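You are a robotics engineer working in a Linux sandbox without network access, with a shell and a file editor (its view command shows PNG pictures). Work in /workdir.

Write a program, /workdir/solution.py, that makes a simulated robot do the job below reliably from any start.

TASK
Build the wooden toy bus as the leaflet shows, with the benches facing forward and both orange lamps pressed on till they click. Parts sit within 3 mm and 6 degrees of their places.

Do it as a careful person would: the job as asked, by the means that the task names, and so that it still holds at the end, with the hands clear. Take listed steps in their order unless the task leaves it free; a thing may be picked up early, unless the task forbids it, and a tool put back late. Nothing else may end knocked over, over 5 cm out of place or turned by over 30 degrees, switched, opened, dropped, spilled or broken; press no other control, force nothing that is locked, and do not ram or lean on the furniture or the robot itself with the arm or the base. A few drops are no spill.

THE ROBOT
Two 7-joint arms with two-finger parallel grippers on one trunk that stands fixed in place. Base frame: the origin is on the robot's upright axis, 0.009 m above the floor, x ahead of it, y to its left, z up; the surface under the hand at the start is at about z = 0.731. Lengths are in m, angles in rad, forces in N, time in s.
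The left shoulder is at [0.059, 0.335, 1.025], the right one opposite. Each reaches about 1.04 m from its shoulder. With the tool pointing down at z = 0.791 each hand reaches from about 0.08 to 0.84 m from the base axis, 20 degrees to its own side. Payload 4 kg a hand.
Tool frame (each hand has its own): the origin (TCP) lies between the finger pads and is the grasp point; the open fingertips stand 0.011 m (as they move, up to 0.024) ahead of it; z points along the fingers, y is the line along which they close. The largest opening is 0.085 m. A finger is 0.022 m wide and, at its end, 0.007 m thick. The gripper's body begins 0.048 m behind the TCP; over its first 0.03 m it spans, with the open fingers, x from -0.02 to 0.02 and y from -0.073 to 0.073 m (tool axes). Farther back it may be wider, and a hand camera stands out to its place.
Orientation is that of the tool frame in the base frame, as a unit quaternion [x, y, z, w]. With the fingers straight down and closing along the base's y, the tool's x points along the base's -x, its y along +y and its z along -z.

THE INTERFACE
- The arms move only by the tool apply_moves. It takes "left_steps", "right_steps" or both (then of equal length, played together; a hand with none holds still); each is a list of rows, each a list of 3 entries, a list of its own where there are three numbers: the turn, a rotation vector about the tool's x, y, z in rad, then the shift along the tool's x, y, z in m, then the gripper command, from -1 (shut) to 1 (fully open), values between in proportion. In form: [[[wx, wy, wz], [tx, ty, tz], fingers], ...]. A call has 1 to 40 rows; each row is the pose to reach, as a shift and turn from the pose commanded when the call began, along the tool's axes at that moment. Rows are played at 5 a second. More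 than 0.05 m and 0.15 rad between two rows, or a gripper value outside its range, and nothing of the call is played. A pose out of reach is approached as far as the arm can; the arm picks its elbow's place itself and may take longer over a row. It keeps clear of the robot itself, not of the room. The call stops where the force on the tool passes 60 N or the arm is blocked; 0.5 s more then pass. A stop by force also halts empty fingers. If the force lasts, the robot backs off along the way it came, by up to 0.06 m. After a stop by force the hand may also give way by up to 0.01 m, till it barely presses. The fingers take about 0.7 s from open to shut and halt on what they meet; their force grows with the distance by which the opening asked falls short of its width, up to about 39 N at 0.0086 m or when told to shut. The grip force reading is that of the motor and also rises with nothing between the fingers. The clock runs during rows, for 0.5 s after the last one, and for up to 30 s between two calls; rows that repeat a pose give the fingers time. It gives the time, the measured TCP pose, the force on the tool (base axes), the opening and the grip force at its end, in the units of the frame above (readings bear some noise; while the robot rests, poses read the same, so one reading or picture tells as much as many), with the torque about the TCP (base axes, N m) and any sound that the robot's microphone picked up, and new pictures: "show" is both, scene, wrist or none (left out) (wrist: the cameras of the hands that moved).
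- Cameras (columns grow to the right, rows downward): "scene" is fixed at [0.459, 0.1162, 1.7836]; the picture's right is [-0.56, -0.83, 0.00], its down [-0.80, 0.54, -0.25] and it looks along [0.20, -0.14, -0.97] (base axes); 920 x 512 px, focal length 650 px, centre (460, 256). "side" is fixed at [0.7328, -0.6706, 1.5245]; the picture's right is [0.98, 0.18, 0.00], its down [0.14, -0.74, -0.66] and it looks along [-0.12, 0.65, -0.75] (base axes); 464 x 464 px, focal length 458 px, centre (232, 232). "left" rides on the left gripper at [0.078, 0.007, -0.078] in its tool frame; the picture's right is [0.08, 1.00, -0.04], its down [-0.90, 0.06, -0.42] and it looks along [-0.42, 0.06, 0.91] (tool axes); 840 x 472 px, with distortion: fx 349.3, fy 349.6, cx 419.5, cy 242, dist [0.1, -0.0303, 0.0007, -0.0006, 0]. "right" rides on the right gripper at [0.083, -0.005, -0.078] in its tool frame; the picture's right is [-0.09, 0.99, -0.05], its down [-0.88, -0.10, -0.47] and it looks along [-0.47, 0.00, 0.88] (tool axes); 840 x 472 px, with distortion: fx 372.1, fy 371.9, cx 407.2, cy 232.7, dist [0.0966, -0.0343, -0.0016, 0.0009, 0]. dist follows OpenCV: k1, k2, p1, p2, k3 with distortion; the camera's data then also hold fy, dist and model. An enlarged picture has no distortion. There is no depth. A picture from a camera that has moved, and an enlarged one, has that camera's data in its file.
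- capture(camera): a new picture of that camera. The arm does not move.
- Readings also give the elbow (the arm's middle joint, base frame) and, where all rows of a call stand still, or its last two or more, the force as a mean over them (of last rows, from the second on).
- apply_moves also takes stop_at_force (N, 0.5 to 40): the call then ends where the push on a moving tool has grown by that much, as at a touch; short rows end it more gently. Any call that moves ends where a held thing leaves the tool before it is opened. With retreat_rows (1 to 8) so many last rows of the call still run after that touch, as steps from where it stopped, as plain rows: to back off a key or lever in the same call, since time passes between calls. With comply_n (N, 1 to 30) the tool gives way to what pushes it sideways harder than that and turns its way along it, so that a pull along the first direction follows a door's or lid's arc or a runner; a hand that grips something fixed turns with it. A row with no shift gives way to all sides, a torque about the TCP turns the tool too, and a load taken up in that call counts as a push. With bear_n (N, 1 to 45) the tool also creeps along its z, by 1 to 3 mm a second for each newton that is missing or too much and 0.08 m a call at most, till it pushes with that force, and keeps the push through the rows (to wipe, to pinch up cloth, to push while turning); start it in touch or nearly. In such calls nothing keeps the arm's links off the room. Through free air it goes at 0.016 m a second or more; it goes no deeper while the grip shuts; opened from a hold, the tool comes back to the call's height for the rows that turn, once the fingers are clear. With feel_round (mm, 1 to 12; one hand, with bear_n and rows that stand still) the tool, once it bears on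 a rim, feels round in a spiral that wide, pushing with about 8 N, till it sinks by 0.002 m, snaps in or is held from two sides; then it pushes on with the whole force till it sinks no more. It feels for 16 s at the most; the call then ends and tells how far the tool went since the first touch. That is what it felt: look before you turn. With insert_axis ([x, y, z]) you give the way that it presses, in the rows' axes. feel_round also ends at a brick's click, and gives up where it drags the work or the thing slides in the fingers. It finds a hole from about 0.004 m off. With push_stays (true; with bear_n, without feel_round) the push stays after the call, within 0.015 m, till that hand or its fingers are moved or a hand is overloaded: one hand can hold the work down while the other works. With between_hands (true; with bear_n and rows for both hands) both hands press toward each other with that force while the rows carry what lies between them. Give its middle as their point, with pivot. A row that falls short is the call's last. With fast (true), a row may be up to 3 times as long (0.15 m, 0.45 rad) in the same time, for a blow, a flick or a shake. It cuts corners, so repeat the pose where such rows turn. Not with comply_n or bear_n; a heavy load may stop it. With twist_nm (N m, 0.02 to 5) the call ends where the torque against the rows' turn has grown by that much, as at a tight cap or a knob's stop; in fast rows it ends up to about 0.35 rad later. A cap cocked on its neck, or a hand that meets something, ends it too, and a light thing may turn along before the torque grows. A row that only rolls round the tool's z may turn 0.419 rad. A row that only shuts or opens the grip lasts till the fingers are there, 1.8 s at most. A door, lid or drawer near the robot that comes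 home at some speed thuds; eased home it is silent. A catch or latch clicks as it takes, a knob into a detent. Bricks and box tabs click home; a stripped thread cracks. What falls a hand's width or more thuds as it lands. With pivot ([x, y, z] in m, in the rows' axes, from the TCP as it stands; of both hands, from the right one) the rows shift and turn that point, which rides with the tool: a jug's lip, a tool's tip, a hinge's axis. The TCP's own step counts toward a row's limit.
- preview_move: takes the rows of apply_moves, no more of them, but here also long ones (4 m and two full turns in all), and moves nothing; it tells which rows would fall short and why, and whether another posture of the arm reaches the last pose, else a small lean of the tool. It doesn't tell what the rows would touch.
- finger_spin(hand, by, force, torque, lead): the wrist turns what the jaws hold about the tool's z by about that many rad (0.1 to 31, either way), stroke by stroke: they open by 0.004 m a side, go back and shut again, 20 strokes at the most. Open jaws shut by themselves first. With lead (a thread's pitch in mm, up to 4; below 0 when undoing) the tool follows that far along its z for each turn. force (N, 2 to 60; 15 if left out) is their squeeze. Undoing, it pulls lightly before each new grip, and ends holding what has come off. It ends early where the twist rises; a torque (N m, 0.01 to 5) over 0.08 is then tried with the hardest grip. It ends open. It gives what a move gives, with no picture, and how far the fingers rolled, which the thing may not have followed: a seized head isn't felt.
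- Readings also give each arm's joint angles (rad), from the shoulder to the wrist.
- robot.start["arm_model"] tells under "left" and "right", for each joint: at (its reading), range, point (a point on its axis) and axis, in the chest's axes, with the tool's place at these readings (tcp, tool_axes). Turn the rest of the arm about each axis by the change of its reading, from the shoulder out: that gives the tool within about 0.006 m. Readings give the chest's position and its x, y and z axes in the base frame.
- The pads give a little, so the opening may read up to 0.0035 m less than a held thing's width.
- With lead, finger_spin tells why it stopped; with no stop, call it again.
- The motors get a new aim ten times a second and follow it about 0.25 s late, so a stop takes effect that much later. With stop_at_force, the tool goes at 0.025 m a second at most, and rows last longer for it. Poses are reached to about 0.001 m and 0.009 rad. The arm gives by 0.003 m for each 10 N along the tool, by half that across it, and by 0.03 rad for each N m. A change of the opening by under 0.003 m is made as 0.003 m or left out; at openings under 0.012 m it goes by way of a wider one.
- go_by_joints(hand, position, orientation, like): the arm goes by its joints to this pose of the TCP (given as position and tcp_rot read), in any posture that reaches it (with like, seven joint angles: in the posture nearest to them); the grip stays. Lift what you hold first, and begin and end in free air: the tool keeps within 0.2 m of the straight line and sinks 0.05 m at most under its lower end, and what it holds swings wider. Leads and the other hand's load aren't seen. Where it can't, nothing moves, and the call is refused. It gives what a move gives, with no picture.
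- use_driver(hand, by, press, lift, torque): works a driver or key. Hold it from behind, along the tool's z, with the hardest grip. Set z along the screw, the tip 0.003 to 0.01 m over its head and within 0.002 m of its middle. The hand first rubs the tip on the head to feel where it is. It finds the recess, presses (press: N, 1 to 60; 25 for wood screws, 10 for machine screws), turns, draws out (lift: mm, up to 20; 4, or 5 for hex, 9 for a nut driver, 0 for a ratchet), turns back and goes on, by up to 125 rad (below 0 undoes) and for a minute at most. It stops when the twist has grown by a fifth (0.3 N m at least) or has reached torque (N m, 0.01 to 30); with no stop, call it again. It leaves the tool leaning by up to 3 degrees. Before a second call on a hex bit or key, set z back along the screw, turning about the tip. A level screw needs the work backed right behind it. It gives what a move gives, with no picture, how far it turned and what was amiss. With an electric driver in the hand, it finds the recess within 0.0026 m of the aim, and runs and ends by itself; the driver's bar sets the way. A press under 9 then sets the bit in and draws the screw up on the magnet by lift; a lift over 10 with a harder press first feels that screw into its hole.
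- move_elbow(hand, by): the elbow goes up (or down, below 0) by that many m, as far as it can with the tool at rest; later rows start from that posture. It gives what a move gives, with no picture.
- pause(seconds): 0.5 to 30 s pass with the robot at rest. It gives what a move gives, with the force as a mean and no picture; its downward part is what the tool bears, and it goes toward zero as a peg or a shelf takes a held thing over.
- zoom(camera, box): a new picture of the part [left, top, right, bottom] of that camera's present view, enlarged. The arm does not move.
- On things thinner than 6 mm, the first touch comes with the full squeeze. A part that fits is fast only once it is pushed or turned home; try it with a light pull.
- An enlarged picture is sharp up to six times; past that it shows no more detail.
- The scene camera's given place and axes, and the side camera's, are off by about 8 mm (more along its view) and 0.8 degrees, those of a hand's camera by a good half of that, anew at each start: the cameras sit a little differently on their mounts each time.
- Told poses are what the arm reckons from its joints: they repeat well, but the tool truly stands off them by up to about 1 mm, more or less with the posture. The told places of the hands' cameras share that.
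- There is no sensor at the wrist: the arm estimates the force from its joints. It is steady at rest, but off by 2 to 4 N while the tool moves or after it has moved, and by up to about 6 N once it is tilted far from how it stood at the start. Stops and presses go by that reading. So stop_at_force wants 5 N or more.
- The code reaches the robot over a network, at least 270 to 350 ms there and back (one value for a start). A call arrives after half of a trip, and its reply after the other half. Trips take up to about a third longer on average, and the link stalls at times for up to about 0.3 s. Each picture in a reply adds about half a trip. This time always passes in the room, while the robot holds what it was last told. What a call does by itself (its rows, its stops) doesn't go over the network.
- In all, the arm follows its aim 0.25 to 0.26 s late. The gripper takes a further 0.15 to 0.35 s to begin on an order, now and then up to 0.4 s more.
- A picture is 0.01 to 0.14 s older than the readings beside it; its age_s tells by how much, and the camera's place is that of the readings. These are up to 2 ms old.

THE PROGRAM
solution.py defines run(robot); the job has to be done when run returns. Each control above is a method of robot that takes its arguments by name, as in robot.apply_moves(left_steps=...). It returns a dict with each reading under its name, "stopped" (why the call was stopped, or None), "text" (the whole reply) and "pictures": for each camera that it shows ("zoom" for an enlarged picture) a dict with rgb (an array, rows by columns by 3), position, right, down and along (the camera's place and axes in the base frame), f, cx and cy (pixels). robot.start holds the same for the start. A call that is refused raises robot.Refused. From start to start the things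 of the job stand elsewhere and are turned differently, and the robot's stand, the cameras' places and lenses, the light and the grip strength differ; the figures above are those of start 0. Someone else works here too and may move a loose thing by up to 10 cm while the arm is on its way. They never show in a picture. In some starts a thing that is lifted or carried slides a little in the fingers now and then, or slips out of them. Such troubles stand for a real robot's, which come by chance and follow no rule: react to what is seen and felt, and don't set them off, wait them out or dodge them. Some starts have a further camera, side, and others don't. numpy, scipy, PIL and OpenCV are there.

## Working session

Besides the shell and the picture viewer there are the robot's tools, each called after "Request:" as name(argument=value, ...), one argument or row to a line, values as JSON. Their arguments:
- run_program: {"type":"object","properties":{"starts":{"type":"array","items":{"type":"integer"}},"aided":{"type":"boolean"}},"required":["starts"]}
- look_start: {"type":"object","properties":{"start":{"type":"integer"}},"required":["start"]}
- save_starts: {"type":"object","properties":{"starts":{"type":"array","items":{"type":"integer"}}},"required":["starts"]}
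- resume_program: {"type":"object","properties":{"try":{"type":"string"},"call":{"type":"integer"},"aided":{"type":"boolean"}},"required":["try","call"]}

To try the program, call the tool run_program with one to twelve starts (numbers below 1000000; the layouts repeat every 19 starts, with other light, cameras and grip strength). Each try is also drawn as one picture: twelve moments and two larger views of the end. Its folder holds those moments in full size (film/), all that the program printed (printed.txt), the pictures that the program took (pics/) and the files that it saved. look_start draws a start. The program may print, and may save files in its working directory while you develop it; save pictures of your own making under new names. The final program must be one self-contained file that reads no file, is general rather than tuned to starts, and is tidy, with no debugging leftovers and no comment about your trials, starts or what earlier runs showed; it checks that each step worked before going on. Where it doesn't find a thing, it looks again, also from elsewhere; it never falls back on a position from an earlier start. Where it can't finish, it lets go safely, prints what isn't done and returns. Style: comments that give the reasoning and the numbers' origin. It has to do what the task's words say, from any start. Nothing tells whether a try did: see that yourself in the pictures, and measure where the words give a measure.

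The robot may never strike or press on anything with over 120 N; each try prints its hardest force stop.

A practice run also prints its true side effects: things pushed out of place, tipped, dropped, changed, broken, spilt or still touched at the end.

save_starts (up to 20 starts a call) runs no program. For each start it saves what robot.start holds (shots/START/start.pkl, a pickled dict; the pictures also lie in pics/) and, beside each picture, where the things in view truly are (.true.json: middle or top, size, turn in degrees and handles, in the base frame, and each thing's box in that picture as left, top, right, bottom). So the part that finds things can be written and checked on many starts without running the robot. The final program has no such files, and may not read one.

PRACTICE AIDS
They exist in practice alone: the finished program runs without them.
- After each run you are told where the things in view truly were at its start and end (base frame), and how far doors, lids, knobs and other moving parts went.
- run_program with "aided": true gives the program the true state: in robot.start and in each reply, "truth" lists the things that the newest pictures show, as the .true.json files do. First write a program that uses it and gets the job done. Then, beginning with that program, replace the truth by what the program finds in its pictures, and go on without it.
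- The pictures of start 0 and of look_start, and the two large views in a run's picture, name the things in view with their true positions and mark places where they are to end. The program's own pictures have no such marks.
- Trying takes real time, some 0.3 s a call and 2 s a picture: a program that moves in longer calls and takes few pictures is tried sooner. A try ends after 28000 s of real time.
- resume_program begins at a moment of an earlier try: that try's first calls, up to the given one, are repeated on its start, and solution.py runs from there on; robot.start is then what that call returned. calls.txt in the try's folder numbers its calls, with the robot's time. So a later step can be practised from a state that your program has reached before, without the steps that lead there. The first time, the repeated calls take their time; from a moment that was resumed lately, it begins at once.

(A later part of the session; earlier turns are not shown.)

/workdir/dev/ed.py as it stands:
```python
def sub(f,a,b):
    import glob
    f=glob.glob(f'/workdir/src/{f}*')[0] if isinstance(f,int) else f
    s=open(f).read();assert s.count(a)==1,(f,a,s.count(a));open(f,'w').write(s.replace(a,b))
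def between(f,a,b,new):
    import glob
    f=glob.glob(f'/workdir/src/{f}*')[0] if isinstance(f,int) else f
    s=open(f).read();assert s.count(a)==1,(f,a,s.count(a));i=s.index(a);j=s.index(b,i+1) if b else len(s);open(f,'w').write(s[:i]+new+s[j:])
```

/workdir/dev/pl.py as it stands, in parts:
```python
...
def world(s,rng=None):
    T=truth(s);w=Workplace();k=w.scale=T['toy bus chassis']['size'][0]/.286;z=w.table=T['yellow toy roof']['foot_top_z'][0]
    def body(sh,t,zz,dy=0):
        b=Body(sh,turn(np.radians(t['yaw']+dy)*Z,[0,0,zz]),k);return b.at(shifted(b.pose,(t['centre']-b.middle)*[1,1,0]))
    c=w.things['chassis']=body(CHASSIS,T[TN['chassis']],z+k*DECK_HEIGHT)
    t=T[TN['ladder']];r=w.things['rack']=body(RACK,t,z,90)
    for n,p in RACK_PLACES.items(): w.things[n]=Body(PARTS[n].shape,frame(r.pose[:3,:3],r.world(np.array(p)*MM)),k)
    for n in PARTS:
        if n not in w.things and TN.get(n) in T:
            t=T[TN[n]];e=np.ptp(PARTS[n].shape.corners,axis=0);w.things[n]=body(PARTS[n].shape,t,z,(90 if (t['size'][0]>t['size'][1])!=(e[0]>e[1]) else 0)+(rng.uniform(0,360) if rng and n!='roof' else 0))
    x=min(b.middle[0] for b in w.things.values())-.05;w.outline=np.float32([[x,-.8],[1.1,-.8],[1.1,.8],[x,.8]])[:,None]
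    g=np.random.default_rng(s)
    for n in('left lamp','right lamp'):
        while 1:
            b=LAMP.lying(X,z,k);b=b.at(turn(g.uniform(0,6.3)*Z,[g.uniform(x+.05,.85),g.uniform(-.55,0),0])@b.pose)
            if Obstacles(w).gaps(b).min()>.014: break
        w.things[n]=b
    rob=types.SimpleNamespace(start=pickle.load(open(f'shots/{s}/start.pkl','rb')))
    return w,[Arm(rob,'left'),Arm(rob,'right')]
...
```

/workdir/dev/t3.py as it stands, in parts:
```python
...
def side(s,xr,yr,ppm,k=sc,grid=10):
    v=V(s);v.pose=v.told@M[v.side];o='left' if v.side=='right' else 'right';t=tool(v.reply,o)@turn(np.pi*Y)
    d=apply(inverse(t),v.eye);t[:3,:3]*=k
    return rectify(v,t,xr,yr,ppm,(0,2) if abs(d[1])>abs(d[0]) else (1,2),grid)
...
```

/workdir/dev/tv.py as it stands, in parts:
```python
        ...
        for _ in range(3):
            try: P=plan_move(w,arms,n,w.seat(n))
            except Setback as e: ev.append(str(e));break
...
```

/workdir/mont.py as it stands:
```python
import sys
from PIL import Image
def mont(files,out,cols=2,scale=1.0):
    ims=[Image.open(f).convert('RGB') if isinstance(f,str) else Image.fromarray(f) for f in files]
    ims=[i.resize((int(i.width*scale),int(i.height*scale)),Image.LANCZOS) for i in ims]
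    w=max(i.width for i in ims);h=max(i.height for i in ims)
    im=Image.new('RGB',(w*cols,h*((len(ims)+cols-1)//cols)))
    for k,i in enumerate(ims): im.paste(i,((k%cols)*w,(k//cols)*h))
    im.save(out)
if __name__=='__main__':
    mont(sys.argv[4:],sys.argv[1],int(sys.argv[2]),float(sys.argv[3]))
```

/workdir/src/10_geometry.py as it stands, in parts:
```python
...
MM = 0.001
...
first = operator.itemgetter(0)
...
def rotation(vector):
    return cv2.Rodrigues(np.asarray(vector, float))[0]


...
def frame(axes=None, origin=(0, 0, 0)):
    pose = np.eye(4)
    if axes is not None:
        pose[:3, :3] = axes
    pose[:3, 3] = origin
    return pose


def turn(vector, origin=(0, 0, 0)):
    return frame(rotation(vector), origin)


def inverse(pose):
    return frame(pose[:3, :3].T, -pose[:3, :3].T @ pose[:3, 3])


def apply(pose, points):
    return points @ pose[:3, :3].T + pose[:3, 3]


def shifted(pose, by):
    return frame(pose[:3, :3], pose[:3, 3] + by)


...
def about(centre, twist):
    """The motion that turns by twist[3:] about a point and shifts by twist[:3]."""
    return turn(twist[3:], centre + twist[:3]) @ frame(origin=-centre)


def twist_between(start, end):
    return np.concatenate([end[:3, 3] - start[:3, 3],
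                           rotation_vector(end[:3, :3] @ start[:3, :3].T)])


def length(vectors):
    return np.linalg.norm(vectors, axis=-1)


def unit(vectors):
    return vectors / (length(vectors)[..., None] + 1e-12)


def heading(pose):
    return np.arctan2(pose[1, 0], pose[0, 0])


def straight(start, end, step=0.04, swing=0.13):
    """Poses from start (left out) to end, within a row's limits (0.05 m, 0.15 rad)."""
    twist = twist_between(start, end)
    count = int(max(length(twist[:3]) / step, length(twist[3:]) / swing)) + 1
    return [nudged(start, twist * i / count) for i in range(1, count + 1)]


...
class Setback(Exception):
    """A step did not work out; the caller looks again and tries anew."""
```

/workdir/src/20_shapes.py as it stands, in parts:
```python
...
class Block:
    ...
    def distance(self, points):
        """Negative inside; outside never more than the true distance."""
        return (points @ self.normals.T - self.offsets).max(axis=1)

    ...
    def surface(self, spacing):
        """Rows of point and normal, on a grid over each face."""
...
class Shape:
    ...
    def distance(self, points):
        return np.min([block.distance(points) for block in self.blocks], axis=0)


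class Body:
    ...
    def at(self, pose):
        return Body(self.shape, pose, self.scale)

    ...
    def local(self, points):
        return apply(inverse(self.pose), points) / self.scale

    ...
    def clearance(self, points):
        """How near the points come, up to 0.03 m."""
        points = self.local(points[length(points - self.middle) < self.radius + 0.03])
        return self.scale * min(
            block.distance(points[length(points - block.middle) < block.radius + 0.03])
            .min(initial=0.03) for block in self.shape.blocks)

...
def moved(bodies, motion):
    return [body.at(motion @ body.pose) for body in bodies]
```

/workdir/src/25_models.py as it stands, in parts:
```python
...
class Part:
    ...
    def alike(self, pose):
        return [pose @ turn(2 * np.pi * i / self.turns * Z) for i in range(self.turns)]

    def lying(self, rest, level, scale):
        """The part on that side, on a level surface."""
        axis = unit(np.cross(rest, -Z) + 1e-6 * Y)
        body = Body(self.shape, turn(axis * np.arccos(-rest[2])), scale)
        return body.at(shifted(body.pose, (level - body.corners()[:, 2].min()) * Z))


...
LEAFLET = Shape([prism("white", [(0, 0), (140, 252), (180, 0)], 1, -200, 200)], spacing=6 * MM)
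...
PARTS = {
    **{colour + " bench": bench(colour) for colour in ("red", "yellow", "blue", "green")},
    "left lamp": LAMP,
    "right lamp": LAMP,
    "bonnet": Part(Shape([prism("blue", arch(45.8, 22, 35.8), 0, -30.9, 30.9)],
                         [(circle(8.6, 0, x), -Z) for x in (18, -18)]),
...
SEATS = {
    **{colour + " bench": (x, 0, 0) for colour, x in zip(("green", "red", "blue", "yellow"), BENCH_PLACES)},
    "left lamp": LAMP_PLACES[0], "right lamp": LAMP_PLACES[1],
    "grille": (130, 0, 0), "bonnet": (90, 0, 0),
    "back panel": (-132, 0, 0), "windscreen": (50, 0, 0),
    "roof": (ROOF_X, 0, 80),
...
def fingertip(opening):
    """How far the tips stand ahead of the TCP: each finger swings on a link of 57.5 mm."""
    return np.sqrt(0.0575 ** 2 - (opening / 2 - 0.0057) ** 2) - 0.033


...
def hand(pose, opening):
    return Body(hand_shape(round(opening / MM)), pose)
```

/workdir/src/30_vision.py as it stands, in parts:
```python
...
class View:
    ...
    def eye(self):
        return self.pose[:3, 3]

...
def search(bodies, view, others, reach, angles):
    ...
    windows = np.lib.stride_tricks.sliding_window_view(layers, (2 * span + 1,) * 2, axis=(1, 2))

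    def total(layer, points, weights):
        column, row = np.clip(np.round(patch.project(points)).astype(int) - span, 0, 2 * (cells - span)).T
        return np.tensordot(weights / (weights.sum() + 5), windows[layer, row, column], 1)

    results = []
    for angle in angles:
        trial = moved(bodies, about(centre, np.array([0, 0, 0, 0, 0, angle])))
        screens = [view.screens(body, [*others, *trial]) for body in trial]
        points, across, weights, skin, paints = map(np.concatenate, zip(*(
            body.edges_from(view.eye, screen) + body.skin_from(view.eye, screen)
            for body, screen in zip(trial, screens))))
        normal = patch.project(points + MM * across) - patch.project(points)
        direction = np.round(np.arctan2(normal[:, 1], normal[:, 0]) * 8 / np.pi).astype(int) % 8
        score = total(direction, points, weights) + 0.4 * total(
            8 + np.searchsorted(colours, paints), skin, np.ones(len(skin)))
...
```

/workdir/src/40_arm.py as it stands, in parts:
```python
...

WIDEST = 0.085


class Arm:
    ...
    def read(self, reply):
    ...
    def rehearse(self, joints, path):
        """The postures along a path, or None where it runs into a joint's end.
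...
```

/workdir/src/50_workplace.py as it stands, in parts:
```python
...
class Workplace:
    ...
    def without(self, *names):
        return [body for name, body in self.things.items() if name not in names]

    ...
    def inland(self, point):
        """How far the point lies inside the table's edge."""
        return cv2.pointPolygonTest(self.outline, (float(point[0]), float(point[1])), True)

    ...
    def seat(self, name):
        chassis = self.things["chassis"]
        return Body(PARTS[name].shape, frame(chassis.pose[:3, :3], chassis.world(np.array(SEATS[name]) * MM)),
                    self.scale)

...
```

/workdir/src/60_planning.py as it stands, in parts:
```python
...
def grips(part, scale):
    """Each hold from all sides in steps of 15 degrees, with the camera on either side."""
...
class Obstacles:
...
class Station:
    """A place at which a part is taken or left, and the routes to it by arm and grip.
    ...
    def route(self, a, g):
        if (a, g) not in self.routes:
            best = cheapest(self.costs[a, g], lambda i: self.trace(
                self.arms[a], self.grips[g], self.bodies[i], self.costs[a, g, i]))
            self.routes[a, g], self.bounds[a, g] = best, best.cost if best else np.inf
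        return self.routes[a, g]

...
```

```bash
cd /workdir && cat > dev/pd.py <<'EOF'
from pl import *
s=int(sys.argv[1]);name=sys.argv[2]
w,arms=world(s)
for n in SEATS:
    if n==name:break
    w.things[n]=w.seat(n)
part=PARTS[name];G=grips(part,w.scale);ob=Obstacles(w,name)
print('scale',w.scale,'at',w.things[name].middle,np.degrees(heading(w.things[name].pose)),'seat',w.seat(name).middle,np.degrees(heading(w.seat(name).pose)))
for tag,b,l,sp in(('src',w.things[name],.02,.016),('dst',w.seat(name),part.depth+.008,.008)):
    st=Station(part,b,arms,G,ob,l,sp);fin=np.isfinite(st.bounds).sum(axis=1)
    R={}
    for a,g in np.argwhere(np.isfinite(st.bounds)):
        r=st.route(a,g)
        if r: k=(arms[a].side[0],round(G[g].width*1e3),tuple(float(x) for x in G[g].pose[:3,2].round(2)+0));R[k]=min(R.get(k,9),round(float(r.cost),1))
    print(tag,fin,R)
EOF
python3 dev/pd.py 15 grille; python3 dev/pd.py 12 'red bench'; python3 mont.py /tmp/o.png 2 0.65 shots/12/pics/*scene.png shots/15/pics/*scene.png
```

```text
scale 0.9790209790209792 at [0.72 0.14 0.78] -84.0 seat [ 0.57 -0.22  0.8 ] -89.0
src [206  84] {('l', 45, (0.0, 0.0, -1.0)): 0.3, ('l', 8, (0.0, 0.71, -0.71)): 1.4, ('l', 8, (0.0, 0.87, -0.5)): 1.3, ('l', 8, (0.0, -0.87, -0.5)): 1.3, ('l', 8, (0.0, -0.71, -0.71)): 1.4, ('r', 8, (0.0, 0.71, -0.71)): 1.4, ('r', 8, (0.0, 0.87, -0.5)): 1.2, ('r', 8, (0.0, -0.87, -0.5)): 1.2, ('r', 8, (0.0, -0.71, -0.71)): 1.4}
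dst [192 216] {('l', 45, (-0.26, 0.0, -0.97)): 0.5, ('l', 45, (-0.5, 0.0, -0.87)): 0.5, ('l', 45, (-0.71, 0.0, -0.71)): 0.7, ('l', 45, (0.71, 0.0, -0.71)): 0.7, ('l', 45, (0.5, 0.0, -0.87)): 0.5, ('l', 45, (0.26, 0.0, -0.97)): 0.5, ('l', 8, (0.0, 0.26, -0.97)): 0.5, ('l', 8, (0.0, 0.5, -0.87)): 0.5, ('l', 8, (0.0, 0.71, -0.71)): 0.7, ('l', 8, (0.0, -0.71, -0.71)): 0.7, ('l', 8, (0.0, -0.5, -0.87)): 0.5, ('l', 8, (0.0, -0.26, -0.97)): 0.5, ('r', 45, (0.0, 0.0, -1.0)): 0.1, ('r', 45, (-0.26, 0.0, -0.97)): 0.3, ('r', 45, (-0.5, 0.0, -0.87)): 0.5, ('r', 45, (-0.71, 0.0, -0.71)): 0.7, ('r', 45, (-0.87, 0.0, -0.5)): 1.0, ('r', 45, (0.87, 0.0, -0.5)): 1.0, ('r', 45, (0.71, 0.0, -0.71)): 0.7, ('r', 45, (0.5, 0.0, -0.87)): 0.5, ('r', 45, (0.26, 0.0, -0.97)): 0.3, ('r', 8, (0.0, 0.0, -1.0)): 0.0, ('r', 8, (0.0, 0.26, -0.97)): 0.2, ('r', 8, (0.0, 0.5, -0.87)): 0.6, ('r', 8, (0.0, 0.71, -0.71)): 1.1, ('r', 8, (0.0, -0.71, -0.71)): 1.1, ('r', 8, (0.0, -0.5, -0.87)): 0.6, ('r', 8, (0.0, -0.26, -0.97)): 0.2}
scale 0.9685314685314687 at [ 0.81 -0.01  0.76] -175.0 seat [ 0.59 -0.11  0.8 ] -104.0
src [0 0] {}
dst [166 224] {('l', 9, (0.0, 0.0, -1.0)): 0.1, ('l', 9, (0.0, 0.26, -0.97)): 0.2, ('l', 9, (0.0, 0.5, -0.87)): 0.5, ('l', 9, (0.0, 0.71, -0.71)): 0.7, ('r', 9, (0.0, 0.0, -1.0)): 0.0, ('r', 9, (0.0, 0.26, -0.97)): 0.2, ('r', 9, (0.0, 0.5, -0.87)): 0.5, ('r', 9, (0.0, 0.71, -0.71)): 0.7, ('r', 9, (0.0, -0.26, -0.97)): 0.4, ('r', 9, (0.0, -0.5, -0.87)): 1.0}
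```

View /tmp/o.png

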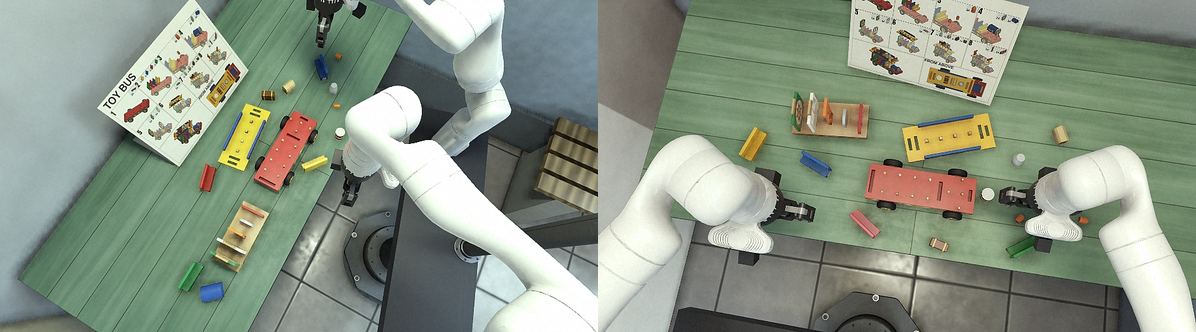

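```bash
cd /workdir && cat > src/60_planning.py <<'EOF'
# ---------------------------------------------------------------------------
# Planning: which hand takes a part in which grip, and on which way.
# ---------------------------------------------------------------------------

Grip = collections.namedtuple("Grip", "cost pose width")  # pose: the tool in the part's frame.
# A route runs from the carrying height down to the grip; joints is the posture at its top.
Route = collections.namedtuple("Route", "cost body path joints opening")
Plan = collections.namedtuple("Plan", "cost arm grip pick put final")
FAR, NEAR, HOVER = -6, -3, -2  # Places on a route's path from which the camera looks.
STEEPEST = 1.1  # Leaning further than this, the hand's body comes too near the table.
LONGEST = 0.727  # From shoulder to wrist, with the elbow all but straight.


@functools.cache
def grips(part, scale):
    """Each hold from all sides in steps of 15 degrees, with the camera on either side."""
    cloud, found = scale * part.shape.cloud, []
    for hold, step, roll in itertools.product(part.holds, (*range(24), 0.5, -0.5), (1, -1)):
        point, axis, width, bite, cost = hold
        width, ahead = width * MM * scale, rotation(axis * step * np.pi / 12) @ -(X if axis[2] else Z)
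        axes = np.column_stack([np.cross(roll * axis, ahead), roll * axis, ahead])
        # What lies low on the table can only be had with the pads' ends or corners.
        for aside, depth, extra in ((0, bite, 0), (0, bite / 2, 0.5), (5, 4.5, 0.7), (-5, 4.5, 0.7),
                                    (7.5, 2, 1.5), (-7.5, 2, 1.5)):
            if width < WIDEST - 2.5 * MM:
                pose = frame(axes, np.array(point) * MM * scale
                             - axes @ (aside * MM, 0, fingertip(width) - depth * MM))
                if hand(pose, width + 3 * MM).clearance(cloud) > 0.5 * MM:
                    found.append(Grip(cost + extra, pose, width))
    return found


class Obstacles:
    """The surfaces of all things but those left out, as points sorted by height."""

    def __init__(self, place, *left_out):
        bodies = place.without(*left_out)
        points = np.vstack([np.zeros(3), *(body.cloud() for body in bodies)])
        self.points = points[np.argsort(points[:, 2])]
        self.columns = self.points.T.copy()
        self.table = place.table
        self.top = max((body.corners()[:, 2].max() for body in bodies if body.shape is not LEAFLET),
                       default=place.table)

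    def gaps(self, body):
        """How near each block of the body comes to any thing, up to 10 mm."""
        gaps = []
        for block in body.shape.blocks:
            corners = body.world(block.corners)
            low, high = corners.min(axis=0) - 0.01, corners.max(axis=0) + 0.01
            layer = slice(*np.searchsorted(self.columns[2], (low[2], high[2])))
            x, y, _ = self.columns[:, layer]
            near = self.points[layer][(x > low[0]) & (x < high[0]) & (y > low[1]) & (y < high[1])]
            gaps.append(block.distance(body.local(near)).min(initial=0.01) if len(near) else 0.01)
        return np.array(gaps)

    def room(self, pose, opening):
        """What the hand has to spare, beyond 1 mm at the fingers and 4 mm elsewhere."""
        body = hand(pose, opening)
        margins = np.array([MM if block.middle[2] > -0.02 else 4 * MM for block in body.shape.blocks])
        lowest = np.array([(block.corners @ pose[2, :3]).min() for block in body.shape.blocks])
        if pose[2, 3] + (lowest - margins).min() < self.table:
            return -1.0
        return (self.gaps(body) - margins).min()

    def passable(self, pose, opening, load):
        """Whether the hand stays clear, and what it carries (bodies in the tool frame)."""
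        return self.room(pose, opening) > 0 and all(
            self.gaps(body).min() > 2 * MM for body in moved(load, pose))


def way_up(arm, low, lift, height):
    """Straight up by lift, then back along the tool, which keeps the place in the camera's view."""
    path = [low, shifted(low, lift * Z)]
    stretch = max(0.7, arm.stretch(path[1]))
    while len(path) < -FAR or path[-1][2, 3] < height:
        pose = shifted(path[-1], 0.03 * (-low[:3, 2] if len(path) < -FAR else Z))
        inward = unit((arm.shoulder - apply(pose, arm.wrist)) * (1, 1, 0))
        pose = shifted(pose, 1.2 * max(0.0, arm.stretch(pose) - stretch) * inward)
        path.append(shifted(pose, np.clip(NEAREST - apply(pose, arm.wrist)[0], 0, 0.03) * X))
    return path


def cheapest(bounds, evaluate, near_enough=0.1):
    """The cheapest result over an array's indices; none can cost less than its bound."""
    best = None
    for index in zip(*np.unravel_index(np.argsort(bounds, axis=None), bounds.shape)):
        if bounds[index] >= (best.cost - near_enough if best else np.inf):
            break
        result = evaluate(*index)
        if result and (not best or result.cost < best.cost):
            best = result
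    return best


class Station:
    """A place at which a part is taken or left, and the routes to it by arm and grip.

    The part goes straight up or down by lift, and the fingers open wider than it by spare.
    With a swivel, they come at it askew by that angle, and turn it as they close.
    """

    def __init__(self, part, arms, choices, obstacles, body, lift, spare, swivel=0.0):
        self.arms, self.grips, self.obstacles, self.body = arms, choices, obstacles, body
        self.lift, self.spare, self.swivel, self.routes = lift, spare, swivel, {}
        poses = np.array(part.alike(spun(body.middle, swivel) @ body.pose))
        self.bodies = [body.at(pose) for pose in poses]
        tools = poses @ np.array([grip.pose for grip in choices])[:, None]
        lowest = np.array([(hand(np.eye(4), grip.width).shape.corners @ row[:, 2, :3].T).min(axis=0)
                           for grip, row in zip(choices, tools)]) + tools[..., 2, 3]
        lean, slant = np.arccos(-tools[..., 2, 2].clip(-1, 1)), np.abs(tools[..., 2, 1])
        possible = (lean < STEEPEST) & (lowest > obstacles.table + MM) & (
            slant < np.minimum(0.6, slant.min(axis=1, keepdims=True) + 0.1))
        # An upright tool, level fingers, a bent arm and little turning are surest.
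        self.costs = np.zeros((len(arms), *lean.shape))
        for costs, arm in zip(self.costs, arms):
            wrists = tools[..., :3, :3] @ arm.wrist + tools[..., :3, 3]
            stretch = length(wrists + lift * Z - arm.shoulder)
            turning = length((tools - arm.pose)[..., :3, 0])
            costs[:] = np.where(
                possible & (stretch < LONGEST) & (wrists[..., 0] > NEAREST),
                0.8 * lean + 2 * slant + 4 * np.maximum(0, stretch - 0.66) + 0.08 * turning, np.inf)
        self.bounds = self.costs.min(axis=2)

    def route(self, a, g):
        """The best route for the arm and the grip with these numbers, or None."""
        if (a, g) not in self.routes:
            best = cheapest(self.costs[a, g], lambda i: self.trace(
                self.arms[a], self.grips[g], self.bodies[i], self.costs[a, g, i]),
                0.1 if len(self.bodies) <= 2 else 0.4)
            self.routes[a, g], self.bounds[a, g] = best, best.cost if best else np.inf
        return self.routes[a, g]

    def best_arm(self):
        found = cheapest(self.bounds, self.route, np.inf)
        return found and next(self.arms[a] for (a, _), route in self.routes.items() if route is found)

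    def trace(self, arm, grip, body, cost):
        """The route on which hand and part stay clear and the joints in range, or None."""
        obstacles, low, load = self.obstacles, body.pose @ grip.pose, [body.at(inverse(grip.pose))]
        if obstacles.room(low, grip.width) < 0:
            return None
        for spare in (self.spare, self.spare / 2, 0.005):
            opening = min(WIDEST, grip.width + max(spare, 0.005))
            room = obstacles.room(low, opening)
            if room > 3 * MM:
                break
        if self.swivel:
            room = min(room, hand(low, opening).clearance(self.body.cloud()) - 2 * MM)
        cost += 60 * max(0, 5 * MM - room) + 25 * (grip.width + self.spare - opening)
        lowest = min(thing.corners()[:, 2].min() for thing in (body, hand(low, opening)))
        height = obstacles.top + 0.03 + low[2, 3] - lowest
        postures = arm.postures(low) if room > 0 else []
        for extra in (0, 0.03, 0.08) if postures else ():
            path = way_up(arm, low, self.lift + extra, height)
            rows = straight(low, path[1]) + path[2:]
            passed = next(filter(None, (arm.rehearse(joints, rows) for joints in postures[:3])), None)
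            if passed and all(obstacles.passable(pose, opening, load) for pose in path[1:]):
                cost += 4 * extra + max(0, 0.45 - min(map(arm.slack, passed)))
                return Route(cost, body, path[::-1], passed[-1], opening)
        return None


def connect(start, end, final):
    """The best plan from one station to the other, or None."""
    prices = np.add.outer([0.15 * arm.parked for arm in start.arms], [grip.cost for grip in start.grips])

    def evaluate(a, g):
        put = end.route(a, g)
        pick = put and start.route(a, g)
        return pick and Plan(prices[a, g] + pick.cost + put.cost, start.arms[a], start.grips[g],
                             pick, put, final)

    return cheapest(prices + start.bounds + end.bounds, evaluate)


def free_spots(place, part, obstacles, goal):
    """Places on the table with room for the part and the hand, those nearest the goal first."""
    grid = np.array(list(itertools.product(np.arange(0.3, 0.9, 0.02), np.arange(-0.7, 0.7, 0.02))))
    room = cKDTree(obstacles.points[::3, :2]).query(grid)[0] - part.shape.radius
    spots = []
    for i in np.argsort(length(grid - goal[:2]) - 3 * np.minimum(room, 0.05)):
        if (room[i] > 0.012 and place.inland(grid[i]) > 0.05 + part.shape.radius / 2
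                and all(length(grid[i] - spot) > 0.06 for spot in spots)):
            spots.append(grid[i])
            yield grid[i]


def plan_move(place, arms, name, former=None):
    """Take the part to its seat; failing that, to where it can be gripped anew.

    A former plan's place for that is tried first. A part in a hand stays in that grip.
    """
    part, seat, obstacles = PARTS[name], place.seat(name), Obstacles(place, name)
    held = [(a, Grip(3.0, inverse(body.pose), arm.width))
            for a, arm in enumerate(arms) for body in arm.load]
    choices = [*(grip for _, grip in held), *grips(part, place.scale)]
    station = functools.partial(Station, part, arms, choices, obstacles)
    target = station(seat, part.depth + 0.008, 0.008)

    def sources():
        if held:
            source = station(seat, 0, 0)
            source.bounds[:] = np.inf
            source.bounds[held[0][0], 0], source.routes[held[0][0], 0] = 0, Route(0, seat, [], None, 0)
            yield source
            return
        # A lift of 20 mm frees a part from the rack; 8 mm a side leave the fingers room for errors.
        body = place.things[name]
        yield station(body, max(0.02, target.lift - length(body.middle - seat.middle)), 0.016)
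        if name not in place.riders["rack"]:
            yield from (station(body, 0.02, 0.05, angle) for angle in (0.35, -0.35, 0.7, -0.7))

    def stops(source):
        """Batches of stations on the table, between the arms that bring and fetch the part."""
        if former and not former.final and obstacles.gaps(former.put.body).min() > 0.008:
            yield [station(former.put.body, 0.02, 0.016)]
        goal = (source.best_arm().shoulder + target.best_arm().shoulder) / 2 + 0.42 * X
        bodies = [part.lying(rest, place.table, place.scale) for rest in part.rests]
        for spot in itertools.islice(free_spots(place, part, obstacles, goal), 10):
            yield [station(body.at(turn(angle * Z, (*spot, 0)) @ body.pose), 0.02, 0.016)
                   for body in bodies for angle in np.arange(8) * np.pi / 4]

    def relay(source, stop):
        there = connect(source, stop, False)
        makeshifts.extend([there] if there else [])
        onward = there and connect(stop, target, True)
        return onward and there._replace(cost=there.cost + onward.cost)

    if not target.best_arm():
        raise Setback(f"no grip can seat the {name}")
    makeshifts = []
    for source in filter(Station.best_arm, sources()):
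        plan = connect(source, target, True)
        for batch in () if plan else stops(source):
            bounds = [(source.bounds + stop.bounds).min() + (stop.bounds + target.bounds).min()
                      for stop in batch]
            plan = cheapest(np.array(bounds), lambda i: relay(source, batch[i]), 1.5)
            if plan:
                break
        if plan:
            return plan
    # Where one new grip is not enough, the part is at least brought into the open.
    if not makeshifts:
        raise Setback(f"no grip can bring the {name} to its seat")
    return min(makeshifts, key=first)


EOF
python3 - <<'EOF'
exec(open('dev/ed.py').read())
sub(10,'''def twist_between(''','''def spun(centre, angle):
    """The motion that turns about the upright through a point."""
    return about(centre, np.array([0, 0, 0, 0, 0, angle]))


def twist_between(''')
sub(30,'about(centre, np.array([0, 0, 0, 0, 0, angle]))','spun(centre, angle)')
sub(25,'''        """The part on that side, on a level surface."""''','''        """The part on that side on a level surface, its middle over the origin."""''')
sub(25,'''        return body.at(shifted(body.pose, (level - body.corners()[:, 2].min()) * Z))''','''        return body.at(shifted(body.pose, (*-body.middle[:2], level - body.corners()[:, 2].min())))''')
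sub(40,'''WIDEST = 0.085
''','''WIDEST = 0.085
NEAREST = 0.25  # A wrist keeps this far ahead, as the robot's chest ends at x = 0.15.
''')
EOF
python3 dev/pl.py 12 0 1 2 3 4 5 6 7 > /tmp/a.txt 2>&1 & python3 dev/pl.py 15 8 9 10 11 13 14 16 17 18; wait; cat /tmp/a.txt
```

```text
Still running in the background as job /tmp/bash_jobs.1000/256bbdf5cce9 (pid 3137).
```

```bash
cat /tmp/bash_jobs.1000/256bbdf5cce9/stdout /tmp/a.txt
```

```text
(no output)
```

```bash
cd /workdir; kill -- -$(cat /tmp/bash_jobs.1000/256bbdf5cce9/pid); sed -i 's/gaps(b).min()>.014/gaps(b).min()>.0099/' dev/pl.py; timeout 500 python3 dev/pl.py 12 0 1 2 3 4 5 6 7 > /tmp/a.txt 2>&1 & timeout 500 python3 dev/pl.py 15 8 9 10 11 13 14 16 17 18; wait; cat /tmp/a.txt
```

```text
Traceback (most recent call last):
  File "/workdir/dev/pl.py", line 29, in <module>
    P=plan_move(w,arms,n,seat);o=f"{P.arm.side[0]}{P.cost:.1f} w{P.grip.width*1e3:.0f} {np.degrees(lean(P.pick.path[-1])):.0f}/{np.degrees(lean(P.put.path[-1])):.0f}"+('' if P.final else ' RELAY')
  File "/workdir/src/60_planning.py", line 235, in plan_move
    for batch in () if plan else stops(source):
                 ^^^^^^^^^^^^^^^^^^^^^^^^^^^^^
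  File "/workdir/src/60_planning.py", line 216, in stops
    if former and not former.final and obstacles.gaps(former.put.body).min() > 0.008:
                      ^^^^^^^^^^^^
AttributeError: 'Body' object has no attribute 'final'Traceback (most recent call last):
  File "/workdir/dev/pl.py", line 29, in <module>
    P=plan_move(w,arms,n,seat);o=f"{P.arm.side[0]}{P.cost:.1f} w{P.grip.width*1e3:.0f} {np.degrees(lean(P.pick.path[-1])):.0f}/{np.degrees(lean(P.put.path[-1])):.0f}"+('' if P.final else ' RELAY')
  File "/workdir/src/60_planning.py", line 235, in plan_move
    for batch in () if plan else stops(source):
                 ^^^^^^^^^^^^^^^^^^^^^^^^^^^^^
  File "/workdir/src/60_planning.py", line 216, in stops
    if former and not former.final and obstacles.gaps(former.put.body).min() > 0.008:
                      ^^^^^^^^^^^^
AttributeError: 'Body' object has no attribute 'final'
```

```bash
cd /workdir; sed -i 's/plan_move(w,arms,n,seat)/plan_move(w,arms,n)/' dev/pl.py; sed -i 's/plan_move(w,arms,n,w.seat(n))/plan_move(w,arms,n)/' dev/tv.py; timeout 500 python3 dev/pl.py 12 0 1 2 3 4 5 6 7 > /tmp/a.txt 2>&1 & timeout 500 python3 dev/pl.py 15 8 9 10 11 13 14 16 17 18; wait; cat /tmp/a.txt
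```

```text
15 30 left lamp: r2.4 w16 30/60 1s | right lamp: r2.9 w16 0/0 RELAY 1s | grille: l3.2 w8 60/60 4s | windscreen: l1.2 w8 0/0 2s | bale: r1.0 w42 15/15 1s | sign: l1.2 w8 15/15 1s
8 32 left lamp: r2.7 w16 30/60 1s | right lamp: r4.5 w22 37/8 RELAY 6s | bonnet: r1.5 w45 0/0 3s
9 24 left lamp: r2.4 w15 30/60 1s | right lamp: r3.6 w15 15/15 RELAY 2s | trunk: l1.0 w45 8/8 1s
10 46 left lamp: r4.1 w21 22/7 RELAY 19s | right lamp: r3.3 w21 0/0 RELAY 2s
11 29 left lamp: r3.1 w21 0/0 RELAY 4s | right lamp: r2.6 w15 60/30 0s | bonnet: l1.2 w42 15/15 1s | trunk: l0.9 w44 0/0 2s
13 24 yellow bench: l1.1 w9 0/0 4s | left lamp: r3.3 w22 15/0 RELAY 3s | right lamp: r2.3 w16 30/60 1s | drum: r1.0 w32 30/30 0s
14 34 left lamp: r2.3 w15 30/60 1s | right lamp: r3.0 w21 0/0 RELAY 2s | trunk: l1.0 w21 15/15 RELAY 6s | sign: l1.3 w8 15/15 2s
16 27 left lamp: r2.8 w15 60/30 1s | right lamp: r2.6 w15 60/30 0s | roof: r0.9 w7 8/8 3s
17 30 green bench: l2.8 w81 8/8 3s | blue bench: r1.0 w8 15/15 3s | left lamp: r3.1 w15 0/0 RELAY 3s | right lamp: l2.8 w15 60/30 1s | sign: l1.2 w76 8/8 2s
18 23 left lamp: r2.6 w15 60/30 1s | right lamp: r2.7 w15 60/30 0s | windscreen: l1.0 w7 8/8 1s | ladder: l1.0 w7 8/8 1s | sign: l1.0 w7 8/8 1s
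12 29 red bench: l1.5 w9 30/30 3s | left lamp: r3.3 w22 15/0 RELAY 4s | right lamp: r2.9 w15 30/60 1s | bonnet: l1.6 w44 15/15 1s | windscreen: l1.6 w8 15/15 2s
0 30 left lamp: r2.4 w15 30/60 1s | right lamp: r2.3 w15 30/60 0s | bonnet: l2.9 w43 45/45 1s | windscreen: l1.1 w8 0/0 2s | roof: l1.9 w47 15/15 RELAY 4s | ladder: l1.0 w8 8/8 2s | sign: l1.3 w8 0/0 1s
1 33 blue bench: l2.3 w9 45/45 RELAY 3s | left lamp: r2.3 w15 30/60 1s | right lamp: r3.4 w21 0/0 RELAY 2s | grille: r1.3 w44 30/30 1s | windscreen: l1.6 w8 15/15 2s | trunk: l1.4 w21 15/15 RELAY 2s | sign: l2.5 w76 30/30 4s
2 32 red bench: r0.9 w9 15/15 RELAY 3s | left lamp: r3.5 w16 0/0 RELAY 7s | right lamp: r2.3 w16 30/60 1s | bonnet: l1.7 w45 30/30 1s
3 31 left lamp: r3.4 w15 0/0 RELAY 4s | right lamp: r2.8 w15 60/30 0s | windscreen: l1.1 w7 8/8 2s | sign: r1.5 w74 8/8 2s
4 45 left lamp: r3.0 w23 0/0 RELAY 3s | right lamp: r3.7 w23 15/0 RELAY 3s | grille: r1.0 w46 15/15 1s | bonnet: l0.9 w46 15/15 1s | windscreen: l1.5 w8 8/8 2s | roof: r0.9 w50 15/15 3s | trunk: l2.5 w22 30/30 RELAY 11s | sign: l2.8 w80 30/30 6s
5 39 yellow bench: l0.9 w8 8/8 3s | left lamp: r4.0 w15 0/0 RELAY 6s | right lamp: r3.3 w21 0/0 RELAY 4s | trunk: r1.2 w45 0/0 3s | sign: l1.4 w8 8/8 3s
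6 34 green bench: r1.4 w8 45/45 3s | left lamp: r3.0 w15 60/30 1s | right lamp: r3.5 w21 0/0 RELAY 5s | windscreen: l1.3 w7 8/8 2s
7 26 yellow bench: l1.6 w9 0/0 2s | left lamp: r2.6 w16 30/60 1s | right lamp: r4.5 w16 30/30 RELAY 2s | grille: l1.0 w46 15/15 0s | windscreen: l1.2 w8 8/8 1s | churn: r1.1 w30 30/30 3s | sign: l1.9 w80 15/15 2s
```

```bash
cd /workdir; sed -i 's/Station(part,b,arms,G,ob,l,sp)/Station(part,arms,G,ob,b,l,sp)/' dev/pd.py; python3 dev/pd.py 0 roof | tr -d "()'" & python3 dev/pd.py 4 sign | tr -d "()'"| cut -c1-900; wait
```

```text
scale 0.9475524475524477 at [ 0.78 -0.01  0.74] 59.00000000000001 seat [0.63 0.06 0.86] -103.0
src [ 7 42] {l, 47, 0.0, -0.5, -0.87: 0.6, l, 47, 0.0, -0.26, -0.97: 0.8, r, 47, 0.0, -0.5, -0.87: 0.9, r, 8, 0.26, 0.0, -0.97: 0.5, r, 8, 0.87, 0.0, -0.5: 1.0, r, 8, 0.71, 0.0, -0.71: 0.7, r, 8, 0.5, 0.0, -0.87: 0.6}
dst [202 132] {l, 47, 0.0, 0.0, -1.0: 0.2, l, 47, 0.0, 0.26, -0.97: 0.2, l, 47, 0.0, 0.5, -0.87: 0.5, l, 47, 0.0, 0.71, -0.71: 0.7, l, 47, 0.0, 0.13, -0.99: 0.1, l, 47, 0.0, -0.13, -0.99: 0.5, l, 8, 0.0, 0.0, -1.0: 0.1, l, 8, -0.26, 0.0, -0.97: 0.4, l, 8, 0.87, 0.0, -0.5: 1.0, l, 8, 0.71, 0.0, -0.71: 0.7, l, 8, 0.5, 0.0, -0.87: 0.5, l, 8, 0.26, 0.0, -0.97: 0.3, l, 8, -0.13, 0.0, -0.99: 0.2, l, 8, 0.13, 0.0, -0.99: 0.2, l, 8, -0.5, 0.0, -0.87: 0.8, l, 8, -0.71, 0.0, -0.71: 1.1, l, 8, -0.87, 0.0, -0.5: 1.5, r, 47, 0.0, 0.0, -1.0: 0.3, r, 47, 0.0, 0.26, -0.97: 0.2, r, 47, 0.0, 0.5, -0.87: 0.5, r, 47, 0.0, 0.71, -0.71: 0.7, r, 47, 0.0, 0.13, -0.99: 0.2, r, 8, -0.26, 0.0, -0.97: 0.3, r, 8, -0.5, 0.0, -0.87: 0.5, r, 8, -0.71, 0.0, -0.71: 0.7, r, 8, -0.87, 0.0, -0.5: 0.9, r, 8, -0.13, 0.0, -0.99: 0.2, r, 8, 0.0, 0.0, -1.0: 0.3, r, 8, 0.13, 0.0, -0.99: 0.7}
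scale 1.0 at [0.64 0.12 0.77] -99.00000000000001 seat [ 0.63 -0.14  0.89] -84.0
src [240 216] {l, 80, -0.26, 0.0, -0.97: 0.8, l, 80, -0.5, 0.0, -0.87: 0.8, l, 80, -0.71, 0.0, -0.71: 1.1, l, 80, -0.87, 0.0, -0.5: 1.4, l, 80, 0.87, 0.0, -0.5: 1.4, l, 80, 0.71, 0.0, -0.71: 1.1, l, 80, 0.5, 0.0, -0.87: 0.8, l, 80, 0.26, 0.0, -0.97: 0.8}
dst [188 260] {l, 8, 0.0, 0.26, -0.97: 0.5, l, 8, 0.0, 0.5, -0.87: 0.5, l, 8, 0.0, 0.71, -0.71: 0.7, l, 8, 0.0, 0.87, -0.5: 0.9, l, 8, 0.0, -0.87, -0.5: 0.9, l, 8, 0.0, -0.71, -0.71: 0.7, l, 8, 0.0, -0.5, -0.87: 0.5, l, 8, 0.0, -0.26, -0.97: 0.5, l, 80, -0.26, 0.0, -0.97: 0.6, l, 80, -0.5, 0.0, -0.87: 0.6, l, 80, 0.5, 0.0, -0.87: 0.6, l, 80, 0.26, 0.0, -0.97: 0.6, r, 8, 0.0, 0.0, -1.0: 0.2, r, 8, 0.0, 0.26, -0.97: 0.2, r, 8, 0.0, 0.5, -0.87: 0.5, r, 8, 0.0, 0.71, -0.71: 0.8, r, 8, 0.0, 0.87, -0.5: 1.3, r, 8, 0.0, -0.87, -0.5: 1.3, r, 8, 0.0, -0.71, -0.71: 0.8, r, 8, 0.0, -0.5, -0.87: 0.5, r, 8, 0.0, -0.26, -0.97: 0.2, r, 8, 0.0, 0.13, -0.99: 0.1, r, 8, 0.0, -0.13, -0.99: 0.1, r, 80, 0.0, 0.0, -1.0: 0.2, r, 80, -0.26, 0.0, -0.97: 0.4, r, 80, -0.5, 0.0, -0.87: 0.6, r, 80, -0.71, 0.0, -0.71: 0.8, r, 80, -0.87, 0.0, -0.5: 1.2, r, 80, 0.87, 0.0, -0.5: 1.2, r, 80, 0.71, 0.0, -0.71: 0.8, r, 80,
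```

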